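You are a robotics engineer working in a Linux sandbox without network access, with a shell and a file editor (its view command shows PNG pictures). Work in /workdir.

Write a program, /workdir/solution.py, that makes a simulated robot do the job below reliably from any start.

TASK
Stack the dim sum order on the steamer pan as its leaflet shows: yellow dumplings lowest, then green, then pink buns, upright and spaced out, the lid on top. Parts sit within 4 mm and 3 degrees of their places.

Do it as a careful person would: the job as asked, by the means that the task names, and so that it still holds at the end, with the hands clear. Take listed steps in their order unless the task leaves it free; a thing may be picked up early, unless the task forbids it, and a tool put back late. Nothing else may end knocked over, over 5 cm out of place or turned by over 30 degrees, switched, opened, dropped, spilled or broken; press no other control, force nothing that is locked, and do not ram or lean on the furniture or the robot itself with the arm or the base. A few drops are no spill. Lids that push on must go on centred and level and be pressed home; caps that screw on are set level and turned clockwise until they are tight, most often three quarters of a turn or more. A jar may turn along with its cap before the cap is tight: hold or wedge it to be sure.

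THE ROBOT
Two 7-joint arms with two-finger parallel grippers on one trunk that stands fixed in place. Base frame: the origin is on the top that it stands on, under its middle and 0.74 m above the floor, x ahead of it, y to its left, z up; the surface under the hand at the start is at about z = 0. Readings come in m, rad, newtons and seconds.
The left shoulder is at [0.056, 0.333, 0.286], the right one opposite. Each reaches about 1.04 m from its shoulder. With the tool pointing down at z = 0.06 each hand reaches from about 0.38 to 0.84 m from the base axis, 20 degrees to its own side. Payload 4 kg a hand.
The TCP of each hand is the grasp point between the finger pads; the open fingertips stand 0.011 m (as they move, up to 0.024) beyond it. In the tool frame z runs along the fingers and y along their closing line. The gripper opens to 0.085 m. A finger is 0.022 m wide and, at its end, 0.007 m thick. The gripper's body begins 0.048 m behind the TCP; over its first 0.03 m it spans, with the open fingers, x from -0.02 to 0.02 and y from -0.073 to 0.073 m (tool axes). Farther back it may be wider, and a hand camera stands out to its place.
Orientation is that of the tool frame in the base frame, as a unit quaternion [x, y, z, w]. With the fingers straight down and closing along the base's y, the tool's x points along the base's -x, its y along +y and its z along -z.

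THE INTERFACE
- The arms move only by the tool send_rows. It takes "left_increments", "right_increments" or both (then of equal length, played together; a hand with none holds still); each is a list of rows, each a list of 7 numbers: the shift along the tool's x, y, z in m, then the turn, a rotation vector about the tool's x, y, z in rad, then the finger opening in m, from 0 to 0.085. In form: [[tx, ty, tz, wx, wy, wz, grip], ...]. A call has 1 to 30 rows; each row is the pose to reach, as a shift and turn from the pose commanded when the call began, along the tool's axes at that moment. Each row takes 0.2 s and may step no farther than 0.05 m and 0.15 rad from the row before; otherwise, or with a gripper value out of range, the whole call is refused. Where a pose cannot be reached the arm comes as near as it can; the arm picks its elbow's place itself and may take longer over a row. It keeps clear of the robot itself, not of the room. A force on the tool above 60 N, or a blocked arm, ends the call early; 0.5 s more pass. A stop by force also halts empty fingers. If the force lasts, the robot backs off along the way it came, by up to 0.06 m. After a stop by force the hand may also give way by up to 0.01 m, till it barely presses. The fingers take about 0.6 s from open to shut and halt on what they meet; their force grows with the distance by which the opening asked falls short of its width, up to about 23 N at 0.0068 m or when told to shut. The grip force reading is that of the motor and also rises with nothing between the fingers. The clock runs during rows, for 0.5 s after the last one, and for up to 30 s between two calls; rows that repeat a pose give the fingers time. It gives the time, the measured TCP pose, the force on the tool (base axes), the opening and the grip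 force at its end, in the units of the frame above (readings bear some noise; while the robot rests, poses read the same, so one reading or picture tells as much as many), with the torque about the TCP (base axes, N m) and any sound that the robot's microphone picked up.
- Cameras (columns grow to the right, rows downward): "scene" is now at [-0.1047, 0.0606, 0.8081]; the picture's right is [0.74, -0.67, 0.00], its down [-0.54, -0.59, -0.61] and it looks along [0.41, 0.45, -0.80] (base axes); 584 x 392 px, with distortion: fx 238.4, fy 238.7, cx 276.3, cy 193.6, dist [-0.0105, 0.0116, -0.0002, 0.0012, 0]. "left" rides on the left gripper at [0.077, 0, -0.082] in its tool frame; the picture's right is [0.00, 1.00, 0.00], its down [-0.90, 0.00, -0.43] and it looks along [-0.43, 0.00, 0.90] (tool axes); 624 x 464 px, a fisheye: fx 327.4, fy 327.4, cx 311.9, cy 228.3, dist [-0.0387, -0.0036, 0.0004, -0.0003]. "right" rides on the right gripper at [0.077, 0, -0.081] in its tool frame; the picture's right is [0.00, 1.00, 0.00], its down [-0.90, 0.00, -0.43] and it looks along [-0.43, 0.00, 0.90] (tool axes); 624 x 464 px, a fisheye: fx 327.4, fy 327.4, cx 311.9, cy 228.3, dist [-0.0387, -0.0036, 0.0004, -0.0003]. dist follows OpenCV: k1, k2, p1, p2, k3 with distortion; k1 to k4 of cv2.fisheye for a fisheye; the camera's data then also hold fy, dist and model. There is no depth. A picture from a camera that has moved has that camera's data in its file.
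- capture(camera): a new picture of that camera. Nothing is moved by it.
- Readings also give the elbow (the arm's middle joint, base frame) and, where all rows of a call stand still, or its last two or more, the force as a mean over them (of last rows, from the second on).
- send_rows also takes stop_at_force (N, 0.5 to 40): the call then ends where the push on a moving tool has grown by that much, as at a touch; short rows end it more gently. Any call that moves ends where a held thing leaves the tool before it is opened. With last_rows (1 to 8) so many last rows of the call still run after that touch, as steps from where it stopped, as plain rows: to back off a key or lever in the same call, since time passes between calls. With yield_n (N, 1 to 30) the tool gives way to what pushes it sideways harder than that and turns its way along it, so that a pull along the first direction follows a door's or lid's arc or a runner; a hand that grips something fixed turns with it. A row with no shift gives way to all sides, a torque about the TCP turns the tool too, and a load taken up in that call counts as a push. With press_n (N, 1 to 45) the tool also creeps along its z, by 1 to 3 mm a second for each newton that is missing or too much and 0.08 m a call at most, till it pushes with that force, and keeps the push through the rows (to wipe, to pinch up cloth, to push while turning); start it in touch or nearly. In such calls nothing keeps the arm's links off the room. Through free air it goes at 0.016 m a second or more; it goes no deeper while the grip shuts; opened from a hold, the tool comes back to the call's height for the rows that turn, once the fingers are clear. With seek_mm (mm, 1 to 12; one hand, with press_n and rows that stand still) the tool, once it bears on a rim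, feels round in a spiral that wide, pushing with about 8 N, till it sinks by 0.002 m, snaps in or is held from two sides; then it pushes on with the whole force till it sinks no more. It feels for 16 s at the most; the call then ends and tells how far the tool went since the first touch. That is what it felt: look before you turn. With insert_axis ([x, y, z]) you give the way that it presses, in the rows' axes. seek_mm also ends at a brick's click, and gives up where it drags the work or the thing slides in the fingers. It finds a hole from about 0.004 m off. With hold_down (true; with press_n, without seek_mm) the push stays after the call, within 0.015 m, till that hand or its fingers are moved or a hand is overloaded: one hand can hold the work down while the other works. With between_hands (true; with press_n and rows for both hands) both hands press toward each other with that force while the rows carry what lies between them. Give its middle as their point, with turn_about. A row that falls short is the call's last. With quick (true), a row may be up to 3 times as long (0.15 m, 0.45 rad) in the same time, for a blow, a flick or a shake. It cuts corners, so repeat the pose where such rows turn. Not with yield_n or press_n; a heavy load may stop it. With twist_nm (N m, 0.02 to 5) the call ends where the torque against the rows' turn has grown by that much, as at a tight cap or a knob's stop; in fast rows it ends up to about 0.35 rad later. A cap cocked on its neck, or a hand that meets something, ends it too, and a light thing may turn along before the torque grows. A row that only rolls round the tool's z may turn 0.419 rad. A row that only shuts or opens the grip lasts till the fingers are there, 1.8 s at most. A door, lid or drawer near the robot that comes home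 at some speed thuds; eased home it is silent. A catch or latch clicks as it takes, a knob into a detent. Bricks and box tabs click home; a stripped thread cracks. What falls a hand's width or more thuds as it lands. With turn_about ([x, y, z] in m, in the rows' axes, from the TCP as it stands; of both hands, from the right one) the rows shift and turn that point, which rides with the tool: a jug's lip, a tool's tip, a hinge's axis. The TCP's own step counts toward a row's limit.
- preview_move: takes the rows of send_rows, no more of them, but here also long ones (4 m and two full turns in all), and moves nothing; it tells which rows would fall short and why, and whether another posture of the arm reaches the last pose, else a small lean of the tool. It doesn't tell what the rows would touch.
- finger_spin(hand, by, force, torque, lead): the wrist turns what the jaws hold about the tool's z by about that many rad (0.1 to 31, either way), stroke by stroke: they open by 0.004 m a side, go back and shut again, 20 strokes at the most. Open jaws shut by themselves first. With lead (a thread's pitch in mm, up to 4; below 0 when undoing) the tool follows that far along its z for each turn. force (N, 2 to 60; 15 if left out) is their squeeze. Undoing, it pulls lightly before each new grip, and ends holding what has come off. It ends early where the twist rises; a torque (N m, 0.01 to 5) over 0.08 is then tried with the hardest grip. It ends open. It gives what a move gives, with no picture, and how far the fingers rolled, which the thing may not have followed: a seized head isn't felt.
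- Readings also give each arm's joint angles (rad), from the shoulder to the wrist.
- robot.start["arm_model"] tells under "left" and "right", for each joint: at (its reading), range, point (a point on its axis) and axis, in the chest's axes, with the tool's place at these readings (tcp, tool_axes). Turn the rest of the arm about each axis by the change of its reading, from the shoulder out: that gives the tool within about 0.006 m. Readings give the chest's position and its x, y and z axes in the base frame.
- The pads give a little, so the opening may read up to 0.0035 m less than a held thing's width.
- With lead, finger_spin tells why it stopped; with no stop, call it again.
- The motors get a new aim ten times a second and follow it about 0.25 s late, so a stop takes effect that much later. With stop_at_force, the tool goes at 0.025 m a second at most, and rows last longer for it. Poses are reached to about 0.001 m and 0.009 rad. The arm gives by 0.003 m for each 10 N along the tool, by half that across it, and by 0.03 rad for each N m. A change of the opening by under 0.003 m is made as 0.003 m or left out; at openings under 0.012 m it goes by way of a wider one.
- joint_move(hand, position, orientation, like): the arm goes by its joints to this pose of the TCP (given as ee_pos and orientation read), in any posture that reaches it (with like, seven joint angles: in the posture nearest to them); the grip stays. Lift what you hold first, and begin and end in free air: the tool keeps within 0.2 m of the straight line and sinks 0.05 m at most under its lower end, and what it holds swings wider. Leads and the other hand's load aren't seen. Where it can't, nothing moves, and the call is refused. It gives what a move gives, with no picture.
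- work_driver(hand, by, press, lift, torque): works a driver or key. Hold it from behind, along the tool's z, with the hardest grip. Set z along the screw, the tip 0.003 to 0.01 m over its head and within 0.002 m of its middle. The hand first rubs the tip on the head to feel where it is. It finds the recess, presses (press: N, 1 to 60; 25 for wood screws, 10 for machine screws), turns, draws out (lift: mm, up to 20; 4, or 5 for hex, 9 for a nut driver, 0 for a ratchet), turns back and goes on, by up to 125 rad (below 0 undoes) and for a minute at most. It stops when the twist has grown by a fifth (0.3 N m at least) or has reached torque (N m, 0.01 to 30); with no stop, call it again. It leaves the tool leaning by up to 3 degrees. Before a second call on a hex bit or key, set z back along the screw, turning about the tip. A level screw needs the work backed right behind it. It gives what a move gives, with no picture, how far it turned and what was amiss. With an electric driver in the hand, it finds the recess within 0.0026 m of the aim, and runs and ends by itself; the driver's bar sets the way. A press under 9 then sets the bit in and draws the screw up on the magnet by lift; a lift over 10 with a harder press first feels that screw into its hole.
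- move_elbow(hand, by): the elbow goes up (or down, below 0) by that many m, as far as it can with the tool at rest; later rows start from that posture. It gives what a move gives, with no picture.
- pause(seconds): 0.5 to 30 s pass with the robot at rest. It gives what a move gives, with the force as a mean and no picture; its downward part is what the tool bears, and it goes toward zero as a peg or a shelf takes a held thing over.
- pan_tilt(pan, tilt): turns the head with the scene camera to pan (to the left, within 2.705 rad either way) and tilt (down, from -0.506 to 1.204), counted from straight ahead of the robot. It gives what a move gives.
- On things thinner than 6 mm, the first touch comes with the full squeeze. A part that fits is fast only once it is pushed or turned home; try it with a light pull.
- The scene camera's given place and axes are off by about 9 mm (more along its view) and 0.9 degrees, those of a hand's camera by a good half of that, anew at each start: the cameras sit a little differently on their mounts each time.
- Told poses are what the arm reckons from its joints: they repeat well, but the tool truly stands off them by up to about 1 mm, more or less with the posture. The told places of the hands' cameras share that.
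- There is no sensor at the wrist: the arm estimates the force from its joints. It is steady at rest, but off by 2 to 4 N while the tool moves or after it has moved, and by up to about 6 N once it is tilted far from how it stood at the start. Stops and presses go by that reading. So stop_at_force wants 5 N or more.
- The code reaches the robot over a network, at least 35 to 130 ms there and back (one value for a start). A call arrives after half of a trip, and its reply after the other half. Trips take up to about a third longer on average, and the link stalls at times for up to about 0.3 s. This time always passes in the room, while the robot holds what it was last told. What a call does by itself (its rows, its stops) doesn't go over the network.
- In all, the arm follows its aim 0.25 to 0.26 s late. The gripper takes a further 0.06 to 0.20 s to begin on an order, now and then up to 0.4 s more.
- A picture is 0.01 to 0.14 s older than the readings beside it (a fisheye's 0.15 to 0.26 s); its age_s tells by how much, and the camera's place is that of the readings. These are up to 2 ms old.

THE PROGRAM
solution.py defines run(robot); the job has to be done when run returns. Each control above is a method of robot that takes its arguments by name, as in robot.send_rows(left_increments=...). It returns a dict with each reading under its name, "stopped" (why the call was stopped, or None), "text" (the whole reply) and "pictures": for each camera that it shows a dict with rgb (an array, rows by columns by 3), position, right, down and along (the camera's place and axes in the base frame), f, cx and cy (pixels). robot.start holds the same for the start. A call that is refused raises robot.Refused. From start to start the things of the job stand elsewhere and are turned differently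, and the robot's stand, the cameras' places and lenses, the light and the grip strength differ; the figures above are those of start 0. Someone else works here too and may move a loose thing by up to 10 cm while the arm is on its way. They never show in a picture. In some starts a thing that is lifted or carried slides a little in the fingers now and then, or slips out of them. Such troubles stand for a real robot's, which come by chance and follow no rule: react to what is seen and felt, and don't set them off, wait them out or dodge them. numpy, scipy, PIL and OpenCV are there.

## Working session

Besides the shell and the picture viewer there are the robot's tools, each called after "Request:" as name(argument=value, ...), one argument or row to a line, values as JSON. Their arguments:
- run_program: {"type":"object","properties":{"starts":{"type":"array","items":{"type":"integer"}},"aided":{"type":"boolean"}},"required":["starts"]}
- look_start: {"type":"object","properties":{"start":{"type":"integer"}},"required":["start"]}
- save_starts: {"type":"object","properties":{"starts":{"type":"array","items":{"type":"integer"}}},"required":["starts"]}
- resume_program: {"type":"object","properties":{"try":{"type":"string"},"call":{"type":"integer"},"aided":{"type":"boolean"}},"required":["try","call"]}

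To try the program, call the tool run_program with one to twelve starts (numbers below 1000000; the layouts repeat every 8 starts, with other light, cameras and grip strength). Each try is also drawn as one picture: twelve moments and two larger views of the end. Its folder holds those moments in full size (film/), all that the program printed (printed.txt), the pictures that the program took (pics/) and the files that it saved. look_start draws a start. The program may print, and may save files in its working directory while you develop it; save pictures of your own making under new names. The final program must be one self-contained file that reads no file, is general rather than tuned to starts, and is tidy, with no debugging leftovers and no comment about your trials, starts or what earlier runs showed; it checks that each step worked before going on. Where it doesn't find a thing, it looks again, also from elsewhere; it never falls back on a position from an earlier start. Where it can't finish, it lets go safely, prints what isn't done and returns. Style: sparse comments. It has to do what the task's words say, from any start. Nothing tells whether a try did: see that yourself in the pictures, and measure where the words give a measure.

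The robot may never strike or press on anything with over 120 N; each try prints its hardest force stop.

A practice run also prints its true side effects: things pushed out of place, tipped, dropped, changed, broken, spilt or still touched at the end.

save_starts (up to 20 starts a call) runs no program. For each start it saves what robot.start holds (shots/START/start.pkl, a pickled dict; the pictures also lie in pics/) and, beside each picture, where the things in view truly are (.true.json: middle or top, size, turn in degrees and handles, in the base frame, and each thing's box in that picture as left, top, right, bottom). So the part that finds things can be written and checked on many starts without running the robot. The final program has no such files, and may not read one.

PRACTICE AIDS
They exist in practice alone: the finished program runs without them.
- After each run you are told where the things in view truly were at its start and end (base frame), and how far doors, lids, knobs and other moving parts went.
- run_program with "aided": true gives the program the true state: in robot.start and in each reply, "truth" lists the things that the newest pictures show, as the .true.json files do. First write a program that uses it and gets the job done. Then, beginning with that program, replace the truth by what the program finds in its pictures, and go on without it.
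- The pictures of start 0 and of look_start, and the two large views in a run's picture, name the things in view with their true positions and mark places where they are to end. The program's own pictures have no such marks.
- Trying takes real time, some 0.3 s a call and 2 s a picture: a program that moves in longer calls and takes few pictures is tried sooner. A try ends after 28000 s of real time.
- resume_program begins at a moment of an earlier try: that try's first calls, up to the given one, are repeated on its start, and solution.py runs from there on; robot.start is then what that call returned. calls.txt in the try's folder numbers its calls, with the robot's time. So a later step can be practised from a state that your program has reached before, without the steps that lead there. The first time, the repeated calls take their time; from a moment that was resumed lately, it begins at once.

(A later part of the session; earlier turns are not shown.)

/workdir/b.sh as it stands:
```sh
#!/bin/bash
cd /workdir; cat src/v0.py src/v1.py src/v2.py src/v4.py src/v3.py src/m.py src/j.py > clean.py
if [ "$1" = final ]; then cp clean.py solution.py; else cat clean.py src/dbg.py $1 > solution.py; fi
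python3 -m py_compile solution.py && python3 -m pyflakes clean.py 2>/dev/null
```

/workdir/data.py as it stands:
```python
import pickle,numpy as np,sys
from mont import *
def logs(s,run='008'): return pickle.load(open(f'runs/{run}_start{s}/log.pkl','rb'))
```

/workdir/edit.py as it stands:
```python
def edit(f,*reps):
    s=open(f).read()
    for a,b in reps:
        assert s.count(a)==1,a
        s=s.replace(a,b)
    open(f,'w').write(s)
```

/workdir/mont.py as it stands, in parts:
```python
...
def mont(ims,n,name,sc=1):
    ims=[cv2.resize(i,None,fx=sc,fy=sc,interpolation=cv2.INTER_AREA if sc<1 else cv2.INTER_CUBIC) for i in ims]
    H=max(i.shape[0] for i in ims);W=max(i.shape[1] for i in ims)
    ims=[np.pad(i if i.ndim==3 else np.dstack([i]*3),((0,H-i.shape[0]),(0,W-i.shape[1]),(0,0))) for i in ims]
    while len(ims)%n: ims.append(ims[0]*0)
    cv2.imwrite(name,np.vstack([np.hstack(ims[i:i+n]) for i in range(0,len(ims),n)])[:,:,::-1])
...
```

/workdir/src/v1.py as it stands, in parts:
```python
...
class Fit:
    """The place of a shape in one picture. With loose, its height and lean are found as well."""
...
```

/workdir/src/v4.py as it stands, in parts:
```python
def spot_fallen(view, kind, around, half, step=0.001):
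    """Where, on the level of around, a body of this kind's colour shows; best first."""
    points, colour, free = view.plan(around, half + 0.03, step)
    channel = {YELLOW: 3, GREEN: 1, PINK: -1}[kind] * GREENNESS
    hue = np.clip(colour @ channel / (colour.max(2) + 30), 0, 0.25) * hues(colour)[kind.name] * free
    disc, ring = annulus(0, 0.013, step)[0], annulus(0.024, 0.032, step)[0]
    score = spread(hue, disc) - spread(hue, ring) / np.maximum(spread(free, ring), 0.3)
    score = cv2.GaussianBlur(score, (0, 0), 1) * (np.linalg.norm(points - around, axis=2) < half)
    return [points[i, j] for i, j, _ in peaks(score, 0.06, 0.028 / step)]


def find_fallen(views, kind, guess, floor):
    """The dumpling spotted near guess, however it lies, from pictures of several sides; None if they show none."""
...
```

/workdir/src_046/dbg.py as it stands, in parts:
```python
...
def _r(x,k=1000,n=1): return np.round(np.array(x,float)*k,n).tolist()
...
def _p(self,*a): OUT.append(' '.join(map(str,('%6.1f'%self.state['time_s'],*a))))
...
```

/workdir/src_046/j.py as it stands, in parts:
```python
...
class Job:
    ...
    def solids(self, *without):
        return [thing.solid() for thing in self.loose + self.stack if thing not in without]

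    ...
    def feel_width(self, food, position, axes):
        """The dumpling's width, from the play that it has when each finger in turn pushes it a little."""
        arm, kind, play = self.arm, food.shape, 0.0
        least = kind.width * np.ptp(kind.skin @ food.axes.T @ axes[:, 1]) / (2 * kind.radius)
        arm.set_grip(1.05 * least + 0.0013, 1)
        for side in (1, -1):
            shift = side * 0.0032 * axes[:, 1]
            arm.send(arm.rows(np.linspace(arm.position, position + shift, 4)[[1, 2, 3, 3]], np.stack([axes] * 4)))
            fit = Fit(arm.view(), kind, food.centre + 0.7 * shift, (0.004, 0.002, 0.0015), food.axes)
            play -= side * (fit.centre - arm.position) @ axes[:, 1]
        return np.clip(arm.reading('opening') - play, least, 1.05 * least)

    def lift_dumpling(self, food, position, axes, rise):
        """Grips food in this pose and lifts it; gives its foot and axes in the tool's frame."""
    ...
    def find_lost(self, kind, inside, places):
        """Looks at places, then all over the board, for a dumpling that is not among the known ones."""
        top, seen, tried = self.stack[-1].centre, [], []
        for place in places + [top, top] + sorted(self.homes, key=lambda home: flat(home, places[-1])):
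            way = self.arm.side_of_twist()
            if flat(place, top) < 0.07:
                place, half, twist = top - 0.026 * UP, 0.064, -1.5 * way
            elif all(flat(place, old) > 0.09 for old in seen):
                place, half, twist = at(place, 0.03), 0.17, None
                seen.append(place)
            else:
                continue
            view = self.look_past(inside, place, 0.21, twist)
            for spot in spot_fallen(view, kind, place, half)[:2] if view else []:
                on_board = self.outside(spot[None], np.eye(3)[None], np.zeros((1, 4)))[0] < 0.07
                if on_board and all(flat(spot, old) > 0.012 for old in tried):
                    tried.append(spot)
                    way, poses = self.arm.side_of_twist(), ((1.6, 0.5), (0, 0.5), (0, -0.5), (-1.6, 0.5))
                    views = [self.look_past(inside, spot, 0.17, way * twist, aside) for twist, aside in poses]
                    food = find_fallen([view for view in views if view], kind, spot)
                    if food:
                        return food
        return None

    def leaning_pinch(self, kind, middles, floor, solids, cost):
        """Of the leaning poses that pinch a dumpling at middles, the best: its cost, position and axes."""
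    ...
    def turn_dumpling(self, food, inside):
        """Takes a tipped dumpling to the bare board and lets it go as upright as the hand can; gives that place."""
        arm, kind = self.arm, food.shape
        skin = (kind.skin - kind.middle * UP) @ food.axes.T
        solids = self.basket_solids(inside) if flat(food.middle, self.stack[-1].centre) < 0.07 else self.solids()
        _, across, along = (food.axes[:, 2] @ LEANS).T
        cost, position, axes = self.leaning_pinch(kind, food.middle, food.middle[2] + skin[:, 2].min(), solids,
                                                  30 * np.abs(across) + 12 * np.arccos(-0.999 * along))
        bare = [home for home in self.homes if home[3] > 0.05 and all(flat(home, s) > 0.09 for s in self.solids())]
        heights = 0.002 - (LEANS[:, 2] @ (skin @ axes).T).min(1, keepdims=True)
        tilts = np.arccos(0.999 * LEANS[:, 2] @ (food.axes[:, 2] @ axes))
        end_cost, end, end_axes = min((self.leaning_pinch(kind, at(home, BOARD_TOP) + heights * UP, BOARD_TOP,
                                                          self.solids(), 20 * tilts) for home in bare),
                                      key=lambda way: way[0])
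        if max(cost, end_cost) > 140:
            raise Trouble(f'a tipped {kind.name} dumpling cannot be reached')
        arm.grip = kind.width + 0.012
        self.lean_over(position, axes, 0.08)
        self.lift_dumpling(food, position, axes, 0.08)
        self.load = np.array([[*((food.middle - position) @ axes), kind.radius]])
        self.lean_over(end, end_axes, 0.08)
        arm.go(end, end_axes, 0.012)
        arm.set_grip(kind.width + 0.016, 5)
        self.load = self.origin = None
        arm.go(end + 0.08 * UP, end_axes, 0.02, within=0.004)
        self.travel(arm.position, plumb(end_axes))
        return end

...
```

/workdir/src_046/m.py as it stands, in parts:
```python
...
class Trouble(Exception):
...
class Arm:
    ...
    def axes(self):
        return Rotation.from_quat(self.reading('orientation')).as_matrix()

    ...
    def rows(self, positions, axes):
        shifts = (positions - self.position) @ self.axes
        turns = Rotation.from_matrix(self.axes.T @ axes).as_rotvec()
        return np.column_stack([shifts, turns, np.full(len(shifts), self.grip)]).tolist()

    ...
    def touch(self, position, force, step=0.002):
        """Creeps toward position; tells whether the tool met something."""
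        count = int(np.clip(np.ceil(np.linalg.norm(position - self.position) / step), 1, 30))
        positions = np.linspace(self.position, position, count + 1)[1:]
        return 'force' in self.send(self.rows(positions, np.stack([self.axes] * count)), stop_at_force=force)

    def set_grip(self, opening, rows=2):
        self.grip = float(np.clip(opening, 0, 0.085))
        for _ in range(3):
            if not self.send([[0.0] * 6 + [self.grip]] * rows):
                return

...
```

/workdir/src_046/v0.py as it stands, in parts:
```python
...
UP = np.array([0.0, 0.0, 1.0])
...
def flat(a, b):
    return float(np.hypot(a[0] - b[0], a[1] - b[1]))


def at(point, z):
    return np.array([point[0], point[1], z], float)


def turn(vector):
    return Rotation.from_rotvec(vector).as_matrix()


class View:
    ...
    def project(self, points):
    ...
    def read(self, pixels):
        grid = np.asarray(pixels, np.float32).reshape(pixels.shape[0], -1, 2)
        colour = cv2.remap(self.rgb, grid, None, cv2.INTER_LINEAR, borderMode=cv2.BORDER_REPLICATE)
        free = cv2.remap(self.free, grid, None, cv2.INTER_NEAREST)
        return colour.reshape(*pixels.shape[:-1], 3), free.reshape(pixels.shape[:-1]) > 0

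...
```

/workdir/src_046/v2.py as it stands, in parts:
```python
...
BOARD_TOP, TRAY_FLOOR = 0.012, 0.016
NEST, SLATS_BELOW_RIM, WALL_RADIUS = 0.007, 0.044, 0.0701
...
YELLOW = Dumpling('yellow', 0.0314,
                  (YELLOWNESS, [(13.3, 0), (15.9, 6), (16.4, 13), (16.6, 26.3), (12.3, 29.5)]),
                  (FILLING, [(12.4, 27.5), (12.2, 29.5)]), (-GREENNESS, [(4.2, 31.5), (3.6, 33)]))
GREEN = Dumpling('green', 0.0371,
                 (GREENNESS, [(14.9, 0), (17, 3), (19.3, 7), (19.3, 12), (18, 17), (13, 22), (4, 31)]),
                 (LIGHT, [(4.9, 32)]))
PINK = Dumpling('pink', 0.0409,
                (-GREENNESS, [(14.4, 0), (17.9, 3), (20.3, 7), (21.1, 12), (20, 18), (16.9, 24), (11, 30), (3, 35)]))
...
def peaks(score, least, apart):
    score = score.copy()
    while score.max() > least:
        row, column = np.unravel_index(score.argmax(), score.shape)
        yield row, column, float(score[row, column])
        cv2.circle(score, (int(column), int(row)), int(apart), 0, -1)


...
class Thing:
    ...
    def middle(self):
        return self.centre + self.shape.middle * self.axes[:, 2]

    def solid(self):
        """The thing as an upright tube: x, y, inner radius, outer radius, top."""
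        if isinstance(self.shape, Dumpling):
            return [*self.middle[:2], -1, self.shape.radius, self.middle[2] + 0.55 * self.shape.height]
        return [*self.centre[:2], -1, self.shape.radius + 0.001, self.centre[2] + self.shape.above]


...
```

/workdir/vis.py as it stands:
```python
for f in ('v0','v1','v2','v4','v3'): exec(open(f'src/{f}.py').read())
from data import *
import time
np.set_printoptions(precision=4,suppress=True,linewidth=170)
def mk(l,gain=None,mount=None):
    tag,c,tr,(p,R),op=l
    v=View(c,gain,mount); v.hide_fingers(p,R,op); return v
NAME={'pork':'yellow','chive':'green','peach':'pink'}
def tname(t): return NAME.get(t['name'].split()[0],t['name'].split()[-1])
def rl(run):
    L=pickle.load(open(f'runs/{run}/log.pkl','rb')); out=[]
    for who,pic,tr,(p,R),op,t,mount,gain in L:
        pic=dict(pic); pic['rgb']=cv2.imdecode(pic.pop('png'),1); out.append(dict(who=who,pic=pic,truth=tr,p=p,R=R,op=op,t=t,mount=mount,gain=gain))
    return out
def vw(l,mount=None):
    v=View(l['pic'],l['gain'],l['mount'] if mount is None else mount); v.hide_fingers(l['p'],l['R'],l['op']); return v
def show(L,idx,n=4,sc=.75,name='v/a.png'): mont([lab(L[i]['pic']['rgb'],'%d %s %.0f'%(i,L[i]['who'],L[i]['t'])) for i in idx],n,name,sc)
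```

```bash
cd /workdir && python3 - <<'E'
from edit import edit
edit('src/v4.py',("peaks(score, 0.06,","peaks(score, 0.07,"))
edit('src/j.py',
("""        least = kind.width * np.ptp(kind.skin @ food.axes.T @ axes[:, 1]) / (2 * kind.radius)
        arm.set_grip(1.05 * least + 0.0013, 1)""","""        arm.set_grip(1.05 * kind.width + 0.0013, 1)"""),
("- play, least, 1.05 * least)","- play, kind.width, 1.05 * kind.width)"),
("find_fallen([view for view in views if view], kind, spot)","find_fallen([view for view in views if view], kind, spot, floor)"),
("place, half, twist = top - 0.026 * UP, 0.064, -1.5 * way","place, floor, half, twist = top - 0.026 * UP, top[2] - SLATS_BELOW_RIM, 0.064, -1.5 * way"),
("place, half, twist = at(place, 0.03), 0.17, None","place, floor, half, twist = at(place, 0.03), 0.0, 0.17, None"),
("""        cost, position, axes = self.leaning_pinch(kind, food.middle, food.middle[2] + skin[:, 2].min(), solids,
                                                  30 * np.abs(across) + 12 * np.arccos(-0.999 * along))
        bare = [home for home in self.homes if home[3] > 0.05 and all(flat(home, s) > 0.09 for s in self.solids())]
""","""        cost, position, axes = self.leaning_pinch(kind, food.middle, food.middle[2] + skin[:, 2].min(), solids,
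                                                  (across / 0.03) ** 2 + 12 * np.arccos(-0.999 * along))
        spots = [spot for home in self.homes if home[3] > 0.05 for spot in np.linspace(home, self.stack[0].solid(), 4)]
        bare = sorted(spots, key=lambda spot: max(solid[3] - flat(spot, solid) for solid in self.solids()))[:3]
"""),
("""(kind, at(home, BOARD_TOP) + heights * UP, BOARD_TOP,
                                                          self.solids(), 20 * tilts) for home in bare),""","""(kind, at(spot, BOARD_TOP) + heights * UP, BOARD_TOP,
                                                          self.solids(), 20 * tilts) for spot in bare),"""),
("""        self.lift_dumpling(food, position, axes, 0.08)
""","""        if arm.touch(position, 8, 0.005):
            raise Trouble(f'something is in the way to a tipped {kind.name} dumpling')
        self.lift_dumpling(food, position, axes, 0.08)
"""))
E
diff <(cd src_043; cat j.py) src/j.py | head -150
cat > e29.py <<'E'

_run2=run
def run(robot):
    rng=np.random.default_rng(int(np.asarray(robot.start['pictures']['scene']['rgb']).sum()))
    which={YELLOW:rng.integers(4),GREEN:rng.integers(3),PINK:rng.integers(3)}; S={'left':None}
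    ld=Job.lift_dumpling; ts=Arm.take_softly; sd=Arm.send
    def lift(s,food,*a):
        S['kind']=food.shape; return ld(s,food,*a)
    def take(s,w):
        ts(s,w); which[S['kind']]-=1
        if which[S['kind']]==-1: S['left']=int(rng.integers(5,36))
    def send(s,rows,**k):
        if S['left'] is not None and not any(rows[0][:6]): S['left']=None
        if S['left'] is not None:
            n=S['left']; S['left']-=len(rows)
            if n<len(rows):
                S['left']=None; s.grip+=.006
                for r in rows[n:]: r[6]=s.grip
                _p(s,'SLIP',S['kind'].name,_r(s.position+s.axes@rows[n][:3],n=0))
        return sd(s,rows,**k)
    Job.lift_dumpling,Arm.take_softly,Arm.send=lift,take,send
    _run2(robot)
E
./b.sh e29.py; echo built
```

```text
10a11,14
> LEANS = pose(*grid(YAWS, np.arange(-0.6, 1.01, 0.1)))
> LEANS_PLUMB = np.array([plumb(axes) for axes in LEANS])
> 
> 
16c20
<         self.loose, self.stack = [], []
---
>         self.loose, self.stack, self.homes = [], [], []
31,32c35,36
<         """How far the hand reaches, low down, out of the area that the job's things are seen to fill."""
<         solids = np.array(self.solids())
---
>         """How far the hand reaches, low down, out of the area that the job's things were seen to fill."""
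>         solids = np.array(self.solids() + self.homes)
64c68
<         arm.go(at(arm.position, max(lift, arm.position[2])), step=step, within=0.008)
---
>         arm.rise(lift, step)
72a77,82
>     def lean_over(self, position, axes, height):
>         """Comes level to so high above a leaning pose, and leans there."""
>         if self.arm.strain(position + height * UP, plumb(axes)) < 100:
>             self.travel(position + height * UP, plumb(axes), 0.03)
>         self.travel(position + height * UP, axes, 0.03)
> 
114c124
<             each.go(at(each.position, max(HIGH, each.position[2])), within=0.008)
---
>             each.rise(HIGH)
178c188,189
<         self.travel(position - 0.06 * axes[:, 2], axes)
---
>         self.travel(at(position - 0.045 * axes[:, 2], HIGH), plumb(axes))
>         arm.go(position - 0.045 * axes[:, 2], axes, 0.02, within=0.006)
199c210,211
<         arm.go(arm.position - 0.06 * arm.axes[:, 2], within=0.008)
---
>         if held:
>             arm.go(arm.position - 0.06 * arm.axes[:, 2], within=0.008)
260c272
<         self.stack = [pan]
---
>         self.homes, self.stack = self.solids(), [pan]
418c430
<             view.hide_part(last)
---
>             view.hide(last)
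511c523
<     def feel_width(self, kind, foot, position, axes):
---
>     def feel_width(self, food, position, axes):
513,514c525,526
<         arm, play, widest = self.arm, 0.0, 1.05 * kind.width
<         arm.set_grip(widest + 0.0013, 1)
---
>         arm, kind, play = self.arm, food.shape, 0.0
>         arm.set_grip(1.05 * kind.width + 0.0013, 1)
518,520c530,543
<             fit = Fit(arm.view(), kind, foot + 0.7 * shift, (0.004, 0.002, 0.0015))
<             play -= side * (fit.centre + kind.middle * UP - arm.position) @ arm.axes[:, 1]
<         return np.clip(arm.reading('opening') - play, kind.width, widest)
---
>             fit = Fit(arm.view(), kind, food.centre + 0.7 * shift, (0.004, 0.002, 0.0015), food.axes)
>             play -= side * (fit.centre - arm.position) @ axes[:, 1]
>         return np.clip(arm.reading('opening') - play, kind.width, 1.05 * kind.width)
> 
>     def lift_dumpling(self, food, position, axes, rise):
>         """Grips food in this pose and lifts it; gives its foot and axes in the tool's frame."""
>         arm, kind = self.arm, food.shape
>         arm.go(position, axes, 0.012, within=0.0007)
>         arm.take_softly(self.feel_width(food, position, axes))
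>         self.origin = position, axes, kind.width + 0.012
>         frame = arm.axes.T @ food.axes
>         foot = (food.middle - arm.position) @ arm.axes * [1, 0, 1] - kind.middle * frame[:, 2]
>         arm.go(position + rise * UP, axes, 0.012, within=0.004)
>         return foot, frame
545,551c568,574
<         arm.go(position, axes, 0.012, within=0.0007)
<         arm.take_softly(self.feel_width(kind, fit.centre, position, axes))
<         self.origin = position, axes, kind.width + 0.012
<         grip = (fit.centre - arm.position) @ arm.axes * [1, 0, 1], arm.axes.T
<         arm.go(position + (rise - 0.01) * UP, axes, 0.012, within=0.004)
<         if not self.holds(arm.view(), kind, grip):
<             self.loose += [] if food in inside else [Thing(kind, fit.centre)]
---
>         grip = self.lift_dumpling(Thing(kind, fit.centre), position, axes, rise - 0.01)
>         view = arm.view()
>         if not self.holds(view, kind, grip):
>             left = Fit(view, kind, fit.centre, (0.005, 0.003, 0.0015))
>             if left.support < 0.6 or flat(left.centre, fit.centre) > 0.005:
>                 return 'lost'
>             self.loose += [] if food in inside else [Thing(kind, left.centre)]
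613,614c636,642
<             if outcome in ('set', 'lost') or strays:
<                 inside = self.look_inside(kind, angles, len(inside) + (outcome == 'set' and not strays))
---
>             others = [thing for thing in inside if thing is not food]
>             if outcome == 'set' or strays and outcome != 'lost':
>                 inside = self.look_inside(kind, angles, len(others) + 1)
>                 outcome = outcome if len(inside) > len(others) else 'lost'
>             if outcome == 'lost':
>                 self.retrieve(kind, others, food.centre)
>                 inside = self.look_inside(kind, angles, len(angles) - len(self.of_kind(kind)))
616a645,737
>     # A dumpling that has slipped out
> 
>     def look_past(self, inside, place, height, twist=None, aside=0.0):
>         """A picture of place, in the top basket or on the board, with all that is known blanked out."""
>         view, top = self.look(place, height, twist, aside), self.stack[-1].centre
>         if view:
>             view.hide(*inside, *[thing for thing in self.loose if isinstance(thing.shape, Dumpling)])
>             if flat(place, top) < 0.07:
>                 view.free[~view.outline(top + 0.067 * heading(YAWS))] = 0
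>             else:
>                 view.hide(*self.stack, *self.of_kind(BASKET))
>         return view
> 
>     def find_lost(self, kind, inside, places):
>         """Looks at places, then all over the board, for a dumpling that is not among the known ones."""
>         top, seen, tried = self.stack[-1].centre, [], []
>         for place in places + [top, top] + sorted(self.homes, key=lambda home: flat(home, places[-1])):
>             way = self.arm.side_of_twist()
>             if flat(place, top) < 0.07:
>                 place, floor, half, twist = top - 0.026 * UP, top[2] - SLATS_BELOW_RIM, 0.064, -1.5 * way
>             elif all(flat(place, old) > 0.09 for old in seen):
>                 place, floor, half, twist = at(place, 0.03), 0.0, 0.17, None
>                 seen.append(place)
>             else:
>                 continue
>             view = self.look_past(inside, place, 0.21, twist)
>             for spot in spot_fallen(view, kind, place, half)[:2] if view else []:
>                 on_board = self.outside(spot[None], np.eye(3)[None], np.zeros((1, 4)))[0] < 0.07
>                 if on_board and all(flat(spot, old) > 0.012 for old in tried):
>                     tried.append(spot)
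>                     way, poses = self.arm.side_of_twist(), ((1.6, 0.5), (0, 0.5), (0, -0.5), (-1.6, 0.5))
>                     views = [self.look_past(inside, spot, 0.17, way * twist, aside) for twist, aside in poses]
>                     food = find_fallen([view for view in views if view], kind, spot, floor)
>                     if food:
>                         return food
>         return None
> 
>     def leaning_pinch(self, kind, middles, floor, solids, cost):
>         """Of the leaning poses that pinch a dumpling at middles, the best: its cost, position and axes."""
>         arm, balls = self.arm, hand_balls(kind.width + 0.012)
>         positions = middles - (fingertip(kind.width) - 0.008) * LEANS[:, :, 2]
>         above = positions + 0.08 * UP
>         lowest = (positions[:, 2:] + LEANS[:, 2] @ balls[:, :3].T - balls[:, 3]).min(1)
>         flips = np.abs(arm.posture(above, LEANS)[3] - arm.posture(above, LEANS_PLUMB)[3]) > 1.2
>         cost = cost + self.cost(positions, LEANS, balls, solids, 0.006) + 1000 * (flips | (lowest < floor + 0.001))
built
```

Request:
run_program(
  starts=[80,81,83,84],
  aided=true,
)

```text
start 80: the program ran to its end; ended at 684 s after 468 calls; force stops 0; side effects: dimsum chive1 on the floor; picture: runs/047_start80/film.png
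truly, at the start (base frame, m): dim sum basket middle [0.548, 0.223, 0.04], turned 82.0 degrees; pork dumpling middle [0.657, 0.729, 0.03], turned 82.0 degrees; pork dumpling middle [0.606, 0.811, 0.03], turned 132.0 degrees; pork dumpling middle [0.545, 0.82, 0.03], turned -178.0 degrees; pork dumpling middle [0.411, 0.764, 0.03], turned -128.0 degrees; dim sum basket middle [0.375, 0.238, 0.04], turned 82.0 degrees; chive dumpling middle [0.667, 0.802, 0.032], turned 82.0 degrees; chive dumpling middle [0.534, 0.746, 0.032], turned 132.0 degrees; chive dumpling middle [0.422, 0.837, 0.032], turned -178.0 degrees; dim sum basket middle [0.399, 0.411, 0.04], turned 82.0 degrees; peach bun middle [0.596, 0.738, 0.034], turned 82.0 degrees; peach bun middle [0.473, 0.755, 0.034], turned 132.0 degrees; peach bun middle [0.483, 0.828, 0.034], turned -178.0 degrees; dim sum lid middle [0.425, 0.614, 0.042], turned 82.0 degrees; staff t-shirt middle [0.261, 0.004, 0.044], its own corners (two of the hem, then the upper outer ends) [[0.356, -0.001, 0.004], [0.248, -0.014, 0.002], [0.359, 0.12, 0.012], [0.321, -0.065, 0.001]], the middle of its top edge [0.156, 0.051, 0.005], 12% lying open; dim sum leaflet middle [0.221, 0.59, 0.133], turned 82.0 degrees
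truly, at the end (base frame, m): dim sum basket middle [0.56, 0.499, 0.122], turned 82.0 degrees; pork dumpling middle [0.588, 0.52, 0.071], turned 119.0 degrees; dim sum basket middle [0.375, 0.238, 0.04], turned 82.0 degrees; chive dumpling middle [0.835, 1.055, -0.725], turned -11.0 degrees; chive dumpling middle [0.573, 0.467, 0.122], turned 112.0 degrees; chive dumpling middle [0.582, 0.526, 0.122], turned -91.0 degrees; dim sum basket middle [0.56, 0.499, 0.073], turned 82.0 degrees; peach bun middle [0.596, 0.738, 0.034], turned 82.0 degrees; peach bun middle [0.473, 0.755, 0.034], turned 132.0 degrees; peach bun middle [0.483, 0.828, 0.034], turned -178.0 degrees; dim sum lid middle [0.425, 0.614, 0.042], turned 82.0 degrees; steamer pan middle [0.56, 0.499, 0.032], turned 82.0 degrees; dim sum board middle [0.501, 0.508, 0.006], turned 82.0 degrees
Trying again: not found: green
Trying again: not found: green
Not done: the green dumplings and all above them (not found: green).
end t 683.8 calls 307 pics 147 elbow 0.113

start 81: the program ran to its end; ended at 715 s after 572 calls; force stops 0; side effects: none; picture: runs/047_start81/film.png
truly, at the start (base frame, m): dim sum basket middle [0.23, -0.228, 0.04], turned 33.0 degrees; pork dumpling middle [0.681, 0.025, 0.03], turned 33.0 degrees; pork dumpling middle [0.708, 0.118, 0.03], turned 83.0 degrees; pork dumpling middle [0.674, 0.169, 0.03], turned 133.0 degrees; pork dumpling middle [0.544, 0.232, 0.03], turned -177.0 degrees; dim sum basket middle [0.125, -0.088, 0.04], turned 33.0 degrees; chive dumpling middle [0.742, 0.066, 0.032], turned 33.0 degrees; chive dumpling middle [0.612, 0.129, 0.032], turned 83.0 degrees; chive dumpling middle [0.606, 0.273, 0.032], turned 133.0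 degrees; dim sum basket middle [0.271, 0.008, 0.04], turned 33.0 degrees; peach bun middle [0.646, 0.077, 0.034], turned 33.0 degrees; peach bun middle [0.578, 0.18, 0.034], turned 83.0 degrees; peach bun middle [0.64, 0.221, 0.034], turned 133.0 degrees; dim sum lid middle [0.441, 0.123, 0.042], turned 33.0 degrees; dim sum leaflet middle [0.338, 0.31, 0.133], turned 37.0 degrees; steamer pan middle [0.444, -0.054, 0.032], turned 33.0 degrees
truly, at the end (base frame, m): dim sum basket middle [0.444, -0.054, 0.122], turned 31.0 degrees; dim sum basket middle [0.444, -0.055, 0.171], turned 33.0 degrees; dim sum basket middle [0.444, -0.054, 0.073], turned 33.0 degrees; dim sum lid middle [0.444, -0.054, 0.222], turned 34.0 degrees; steamer pan middle [0.444, -0.054, 0.032], turned 33.0 degrees; dim sum board middle [0.411, -0.004, 0.006], turned 33.0 degrees; dim sum tray middle [0.644, 0.149, 0.018], turned 34.0 degrees; dim sum leaflet middle [0.338, 0.31, 0.133], turned 37.0 degrees
The order is stacked.
end t 714.6 calls 411 pics 151 elbow 0.117

start 83: the program ran to its end; ended at 730 s after 541 calls; force stops 0; side effects: none; picture: runs/047_start83/film.png
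truly, at the start (base frame, m): dim sum basket middle [0.574, 0.185, 0.04], turned 80.0 degrees; pork dumpling middle [0.702, 0.686, 0.03], turned 80.0 degrees; pork dumpling middle [0.655, 0.77, 0.03], turned 130.0 degrees; pork dumpling middle [0.594, 0.781, 0.03], turned 180.0 degrees; pork dumpling middle [0.458, 0.731, 0.03], turned -130.0 degrees; dim sum basket middle [0.401, 0.207, 0.04], turned 80.0 degrees; chive dumpling middle [0.716, 0.759, 0.032], turned 80.0 degrees; chive dumpling middle [0.58, 0.709, 0.032], turned 130.0 degrees; chive dumpling middle [0.472, 0.803, 0.032], turned 180.0 degrees; dim sum basket middle [0.432, 0.379, 0.04], turned 80.0 degrees; peach bun middle [0.641, 0.697, 0.034], turned 80.0 degrees; peach bun middle [0.519, 0.72, 0.034], turned 130.0 degrees; peach bun middle [0.533, 0.792, 0.034], turned 180.0 degrees; dim sum lid middle [0.466, 0.581, 0.042], turned 80.0 degrees; dim sum leaflet middle [0.248, 0.59, 0.133], turned 79.0 degrees; staff t-shirt middle [0.278, -0.023, 0.044], its own corners (two of the hem, then the upper outer ends) [[0.372, -0.031, 0.004], [0.264, -0.04, 0.002], [0.38, 0.09, 0.012], [0.336, -0.094, 0.001]], the middle of its top edge [0.175, 0.029, 0.005], 12% lying open
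truly, at the end (base frame, m): dim sum basket middle [0.598, 0.461, 0.122], turned 80.0 degrees; dim sum basket middle [0.401, 0.206, 0.04], turned 80.0 degrees; chive dumpling middle [0.62, 0.488, 0.122], turned 96.0 degrees; chive dumpling middle [0.615, 0.613, 0.028], turned 59.0 degrees; chive dumpling middle [0.608, 0.428, 0.122], turned 157.0 degrees; dim sum basket middle [0.596, 0.461, 0.073], turned 80.0 degrees; peach bun middle [0.627, 0.686, 0.034], turned 77.0 degrees; peach bun middle [0.506, 0.714, 0.034], turned 127.0 degrees; peach bun middle [0.523, 0.786, 0.034], turned 177.0 degrees; dim sum lid middle [0.466, 0.581, 0.042], turned 80.0 degrees; steamer pan middle [0.596, 0.461, 0.032], turned 80.0 degrees; dim sum tray middle [0.575, 0.736, 0.018], turned 77.0 degrees; dim sum board middle [0.537, 0.471, 0.006], turned 80.0 degrees; dim sum leaflet middle [0.248, 0.59, 0.133], turned 79.0 degrees
A yellow dumpling has tipped over; it is stood up.
Trying again: the left hand cannot reach [0.633 0.632 0.04 ]
Trying again: the left hand cannot reach [0.628 0.621 0.038]
Not done: the green dumplings and all above them (the left hand cannot reach [0.617 0.616 0.038]).
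end t 730.3 calls 365 pics 158 elbow 0.131

start 84: the program ran to its end; ended at 936 s after 652 calls; force stops 0; side effects: none; picture: runs/047_start84/film.png
truly, at the start (base frame, m): dim sum basket middle [0.572, 0.184, 0.04], turned 78.0 degrees; pork dumpling middle [0.716, 0.681, 0.03], turned 78.0 degrees; pork dumpling middle [0.671, 0.766, 0.03], turned 128.0 degrees; pork dumpling middle [0.611, 0.779, 0.03], turned 178.0 degrees; pork dumpling middle [0.474, 0.733, 0.03], turned -132.0 degrees; dim sum basket middle [0.4, 0.211, 0.04], turned 78.0 degrees; chive dumpling middle [0.732, 0.753, 0.032], turned 78.0 degrees; chive dumpling middle [0.595, 0.707, 0.032], turned 128.0 degrees; chive dumpling middle [0.489, 0.805, 0.032], turned 178.0 degrees; dim sum basket middle [0.436, 0.382, 0.04], turned 78.0 degrees; peach bun middle [0.656, 0.694, 0.034], turned 78.0 degrees; peach bun middle [0.534, 0.72, 0.034], turned 128.0 degrees; peach bun middle [0.55, 0.792, 0.034], turned 178.0 degrees; dim sum lid middle [0.476, 0.583, 0.042], turned 78.0 degrees; staff t-shirt middle [0.27, -0.015, 0.044], its own corners (two of the hem, then the upper outer ends) [[0.364, -0.026, 0.004], [0.255, -0.031, 0.002], [0.375, 0.095, 0.012], [0.325, -0.088, 0.001]], the middle of its top edge [0.168, 0.04, 0.005], 12% lying open; dim sum leaflet middle [0.259, 0.617, 0.133], turned 72.0 degrees
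truly, at the end (base frame, m): dim sum basket middle [0.602, 0.456, 0.122], turned 78.0 degrees; dim sum basket middle [0.601, 0.454, 0.171], turned 78.0 degrees; dim sum basket middle [0.602, 0.458, 0.073], turned 78.0 degrees; dim sum lid middle [0.602, 0.454, 0.222], turned 78.0 degrees; steamer pan middle [0.603, 0.458, 0.032], turned 78.0 degrees; dim sum board middle [0.544, 0.471, 0.006], turned 78.0 degrees; dim sum tray middle [0.603, 0.743, 0.018], turned 78.0 degrees; dim sum leaflet middle [0.259, 0.617, 0.133], turned 72.0 degrees
A pink dumpling has tipped over; it is stood up.
A pink dumpling has tipped over; it is stood up.
A pink dumpling has tipped over; it is stood up.
The order is stacked.
end t 936.1 calls 464 pics 175 elbow 0.167
```

```bash
cd /workdir && for r in runs/047_*; do echo == $r; grep -v -E "elbow|GRIP|mount|survey" $r/notes.txt | cut -c1-150; done
```

```text
== runs/047_start80
 124.1 STACKED basket [0.6, -0.0, 49.0] 0.4 true-est [-0.6, -0.1, -0.0] yaw 82.0 tilt 0
 254.8 SLIP yellow [533.0, 479.0, 97.0]
 263.6 filled yellow [0.4, 0.4, 0.2, 0.6] ['[-0.6, 0.3, -0.0]', '[0.4, 0.3, -0.0]', '[0.4, 0.3, -0.0]', '[0.4, 0.3, -0.0]']
 299.7 STACKED basket [-0.2, -0.3, 98.0] 0.7 true-est [0.2, 0.2, -0.0] yaw 82.0 tilt 0
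 316.5 SLIP green [657.0, 741.0, 203.0]
 320.4 SOUND heard: thud, thud
 321.4    holds False true-est [-46.5, 220.2, -157.1] yaw 132.0 tilt 0 op 7.2
 321.4 green lost from [667.0, 802.0, 16.0] tilt 0.39 
 362.7   LOST not found green
 519.3 UNWIND left [-0.02, 0.52, 0.09, 1.06, -0.11, 1.27, 0.24]
 605.0 UNWIND left [-0.03, 0.53, 0.08, 1.05, -0.12, 1.28, 0.25]
== runs/047_start81
 125.8 STACKED basket [0.1, 0.2, 49.0] -0.2 true-est [0.2, 0.5, -0.0] yaw 33.0 tilt 0
 152.0 SLIP yellow [475.0, -61.0, 86.0]
 199.8 yellow moved from [673.0, 168.0, 16.0] tilt 0.00 
 200.6 yellow moved from [674.0, 169.0, 16.0] tilt 0.00 
 271.6 filled yellow [1.1, 1.5, 1.2, 2.0] ['[1.3, 0.2, -0.0]', '[-0.1, 0.8, -0.0]', '[1.3, 0.3, -0.0]', '[0.7, -0.2, -0.0]']
 306.5 STACKED basket [0.7, 1.2, 98.0] -1.9 true-est [0.6, 0.5, -0.0] yaw 31.0 tilt 0
 360.6 SLIP green [568.0, 53.0, 196.0]
 364.2 SOUND heard: thud
 364.2    holds False true-est [-50.8, -33.1, -67.8] yaw -38.0 tilt 0 op 6.6
 364.2 green lost from [612.0, 128.0, 16.0] tilt 0.10 
 385.5   FOUND green [572.0, 51.0, 27.0] tilt 0 ('true', 0, [-0.2, 0.6, 0.6]) pic 77
 459.4 filled green [0.4, 1.5, 0.9] ['[0.7, 1.3, 0.5]', '[-0.6, -0.4, 0.5]', '[0.7, 1.0, 0.5]']
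 495.7 STACKED basket [-0.7, -0.8, 147.0] 0.2 true-est [1.1, 0.4, 0.0] yaw 33.0 tilt 0
 518.2    holds True true-est [0.6, 1.6, 4.3] yaw 34.0 tilt 0 op -0.1
 523.0    holds True true-est [1.2, 0.7, 3.9] yaw -11.0 tilt 0 op -0.1
 524.5    holds True true-est [1.0, 1.2, 4.1] yaw -12.0 tilt 0 op -0.1
 550.5 SLIP pink [474.0, -54.0, 249.0]
 551.9    holds False true-est [11.6, -15.2, -67.5] yaw 2.0 tilt 0 op 6.7
 551.9 pink lost from [475.0, -55.0, 155.0] tilt 0.20 stray
 567.5   FOUND pink [488.0, -68.0, 173.0] tilt 1 ('true', 0, [1.1, 0.1, 0.1]) pic 119
 600.6 pink set from [488.0, -68.0, 155.0] tilt 0.30 stray
 676.4 filled pink [1.1, 1.0, 1.2] ['[0.0, 1.5, 0.5]', '[-0.3, -0.2, 0.5]', '[2.0, 0.2, 0.5]']
 713.0 STACKED lid [0.2, -0.3, 160.5] 0.9 true-est [0.1, 0.9, -0.0] yaw 34.0 tilt 0
== runs/047_start83
 105.5 STACKED basket [-0.1, 0.6, 49.0] 0.0 true-est [-0.4, 0.0, -0.0] yaw 80.0 tilt 0
 156.7 SLIP yellow [683.0, 647.0, 155.0]
 160.1 SOUND heard: thud
 161.4    holds False true-est [38.9, -56.9, -68.2] yaw 57.0 tilt 0 op 7.0
 161.4 yellow lost from [702.0, 686.0, 16.0] tilt 0.25 
 181.5   FOUND yellow [717.0, 701.0, 33.0] tilt 93 ('true', 92, [0.0, 1.3, -2.2]) pic 35
 186.3   lean yaw 45 0.6
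 210.1   lean yaw -60 -0.6
 279.4   FOUND yellow [435.0, 366.0, 27.0] tilt 1 ('true', 0, [-0.4, 0.7, -1.5]) pic 56
 378.7 filled yellow [0.7, 0.5, 0.9, 0.8] ['[0.1, 1.1, -0.0]', '[-0.2, 0.8, -0.0]', '[0.1, -0.5, -0.0]', '[0.3, 0.8, -0.0]']
 412.0 STACKED basket [0.9, -0.3, 98.0] -0.3 true-est [0.5, 0.8, -0.0] yaw 80.0 tilt 0
 467.5 SLIP green [614.0, 533.0, 204.0]
 472.5 SOUND heard: thud
 476.6    holds False true-est [10.9, 59.7, -67.2] yaw 96.0 tilt 0 op 5.7
 476.6 green lost from [582.0, 708.0, 16.0] tilt 0.15 
 499.7   FOUND green [634.0, 630.0, 28.0] tilt 0 ('true', 0, [-0.5, 0.4, 0.1]) pic 107
 520.2 UNWIND left [-0.58, 0.78, -0.04, 0.57, -0.12, 1.77, 1.44]
 596.2    holds False true-est [-6.2, -3.8, -49.9] yaw 48.0 tilt 0 op -1.1
 596.2 green lost from [632.0, 624.0, 16.0] tilt 0.00 
 619.4   FOUND green [628.0, 621.0, 28.0] tilt 0 ('true', 0, [-0.3, 0.3, -0.1]) pic 134
 640.5 UNWIND left [-0.47, 0.76, 0.0, 0.59, -0.0, 1.78, 1.52]
 687.8    holds False true-est [-8.3, -2.0, -49.3] yaw 56.0 tilt 0 op -0.7
 687.8 green lost from [623.0, 617.0, 16.0] tilt 0.01 
 713.3   FOUND green [617.0, 614.0, 28.0] tilt 0 ('true', 0, [0.0, 0.5, 0.5]) pic 154
== runs/047_start84
 119.3 STACKED basket [-1.4, 0.2, 49.0] -0.1 true-est [0.7, -0.5, -0.0] yaw 78.0 tilt 0
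 247.2 SLIP yellow [574.0, 441.0, 148.0]
 248.9    holds False true-est [2.2, -0.9, -39.0] yaw -149.0 tilt 0 op 5.8
 252.3 yellow lost from [472.0, 733.0, 16.0] tilt 0.00 
 295.5   LOST not found yellow
 299.8 filled yellow [0.6, 1.7, 1.3, 0.8] ['[0.9, -1.2, -0.0]', '[1.8, -0.8, -0.0]', '[-0.6, -1.8, -0.0]', '[1.4, -1.3, -0.0]']
 339.8 STACKED basket [0.5, 0.8, 98.0] 0.2 true-est [0.9, -1.1, -0.0] yaw 78.0 tilt 0
 400.9    holds True true-est [0.6, -1.3, -2.8] yaw -74.0 tilt 1 op -0.4
 402.6    holds True true-est [-0.6, -0.9, -3.9] yaw -74.0 tilt 1 op -0.4
 433.4 SLIP green [517.0, 753.0, 202.0]
 437.1 SOUND heard: thud
 438.0    holds False true-est [57.4, 18.3, -67.4] yaw 96.0 tilt 0 op 6.6
 438.0 green lost from [488.0, 806.0, 16.0] tilt 0.01 
 458.7   FOUND green [513.0, 761.0, 32.0] tilt 0 ('true', 0, [0.9, -0.1, 0.2]) pic 95
 504.1 filled green [0.3, 0.8, 0.7] ['[-0.4, -0.8, 0.5]', '[-0.7, -1.2, 0.5]', '[0.1, -0.3, 0.5]']
 541.6 STACKED basket [0.0, -0.4, 147.0] 0.0 true-est [0.3, -0.9, 0.0] yaw 78.0 tilt 0
 565.5 SLIP pink [638.0, 532.0, 252.0]
 568.1 SOUND heard: thud
 568.1    holds False true-est [33.4, 97.6, -213.0] yaw 20.0 tilt 147 op 6.6
 568.1 pink lost from [654.0, 694.0, 16.0] tilt 0.20 
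 599.0   FOUND pink [658.0, 583.0, 29.0] tilt 151 ('true', 147, [1.3, -0.7, -2.4]) pic 122
 613.1   lean yaw -22 0.7
 641.2   lean yaw 0 -0.6
 661.4   FOUND pink [394.0, 213.0, 29.0] tilt 145 ('true', 147, [-1.0, -0.8, -2.4]) pic 129
 667.5   lean yaw -22 0.1
 690.6   lean yaw 0 -0.6
 712.1   FOUND pink [400.0, 213.0, 32.0] tilt 105 ('true', 103, [-0.5, -0.3, -0.7]) pic 136
 720.3   lean yaw -173 -0.4
 749.2   lean yaw 112 1.0
 771.5   FOUND pink [468.0, 286.0, 30.0] tilt 5 ('true', 0, [0.1, -1.0, -0.0]) pic 143
 892.8 filled pink [1.2, 2.2, 0.9] ['[-1.4, 0.2, 0.5]', '[0.3, -1.2, 0.5]', '[0.1, -0.3, 0.5]']
 934.4 STACKED lid [1.1, -0.1, 160.5] -0.4 true-est [-0.2, -0.7, -0.0] yaw 78.0 tilt 0
```

```bash
cd /workdir && cat > t63.py <<'E'
exec(open('vis.py').read())
L=rl('047_start83')
for l in L[:12]:
    for w in l['truth']:
        if 'tray' in w['name']: t=w
print(t)
F={tuple(np.round(w['centre'],3)) for l in L[:10] for w in l['truth'] if tname(w) in('yellow','green','pink')}
F=np.array(list(F)); print(((F-t['centre'])@turn(np.radians(t['yaw'])*UP)*1e3).round(0))
show(L,[104,108,109,110],4,.75)
E
python3 t63.py
```

```text
{'name': 'dim sum tray', 'centre': [0.587, 0.745, 0.018], 'size': [0.17, 0.325, 0.012], 'yaw': 80.0, 'tilt': 0, 'foot_top_z': [0.012, 0.024]}
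[[ -36.  125.   12.]
 [  37.   -1.   12.]
 [  36.  -63.   12.]
 [  36. -125.   14.]
 [ -38.  -62.   16.]
 [ -36.   63.   16.]
 [  37.   61.   16.]
 [  37.  123.   14.]
 [ -38. -123.   12.]
 [ -37.    1.   14.]]
```

View /workdir/v/a.png

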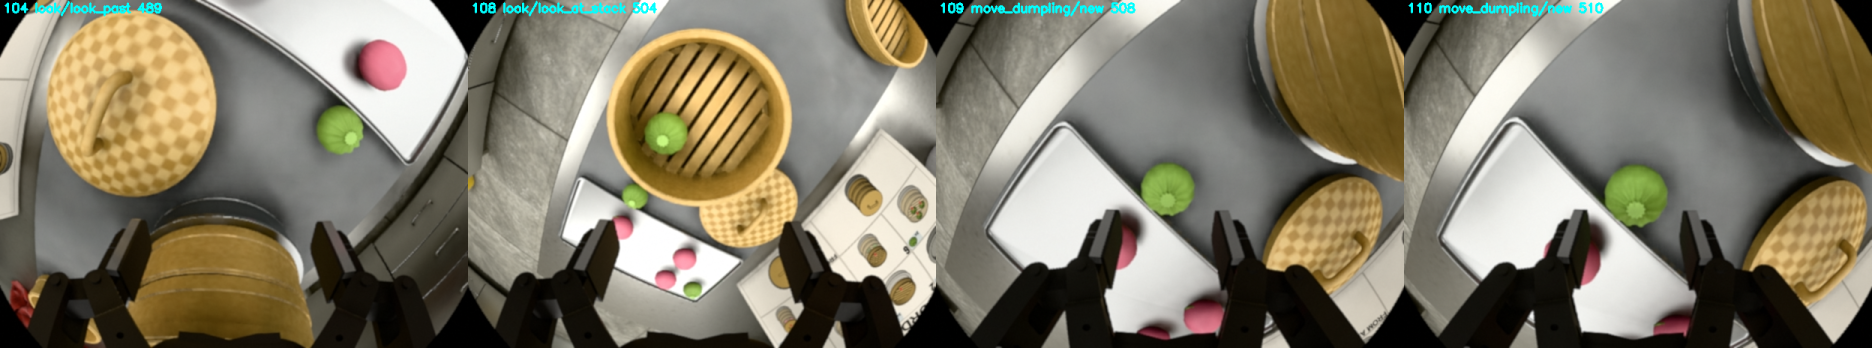

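```bash
cd /workdir && cat > t63.py <<'E'
exec(open('vis.py').read())
L=rl('047_start81'); idx=[i for i,l in enumerate(L) if 195<l['t']<208]
ims=[]
for i in idx:
    l=L[i]; v=vw(l); c=np.array([.674,.169,.016]); f=Fit(v,YELLOW,c,(.005,.003,.0015)); print(i,l['who'],l['t'],l['p'],f.support,f.marks,f.visible,(f.centre-c)*1e3)
    x,y=v.project(c+.015*UP).astype(int); im=cv2.resize(cv2.copyMakeBorder(v.picture['rgb'],90,90,90,90,0)[y:y+180,x:x+180],(360,360))
    for p in (f.edges[:,3:5]-[x-90,y-90]+.5)*2: cv2.circle(im,tuple(p.astype(int)),1,(0,0,255),-1)
    ims.append(im)
mont(ims[:5],5,'v/a.png',1)
E
python3 t63.py; grep -h "moved\|missed" runs/04[0-5]*/notes.txt | wc -l; grep -c "moved\|missed" runs/04[0-5]*/notes.txt | grep -v ":0"
```

```text
33 move_dumpling/new 196.7 [0.6734 0.1689 0.1034] 0.896551724137931 0.8823529411764706 1.0 [-0.2718 -0.1721  0.    ]
34 move_dumpling/new 198.4 [0.6735 0.1688 0.0744] 0.0 0.0 0.0 [0. 0. 0.]
35 move_dumpling/new 200.6 [0.6741 0.1685 0.1025] 0.0 0.0 0.0 [0. 0. 0.]
36 move_dumpling/new 203.2 [0.7214 0.1276 0.1046] 0.0 0.0 0.0 [0. 0. 0.]
37 move_dumpling/new 204.8 [0.7169 0.1322 0.0753] 0.0 0.0 1.0 [-4.4498  1.6589  0.    ]
15
runs/040_start10/notes.txt:2
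runs/040_start67/notes.txt:2
runs/040_start77/notes.txt:1
runs/042_start81/notes.txt:2
runs/042_start86/notes.txt:1
runs/045_start79/notes.txt:5
runs/045_start81/notes.txt:2
```

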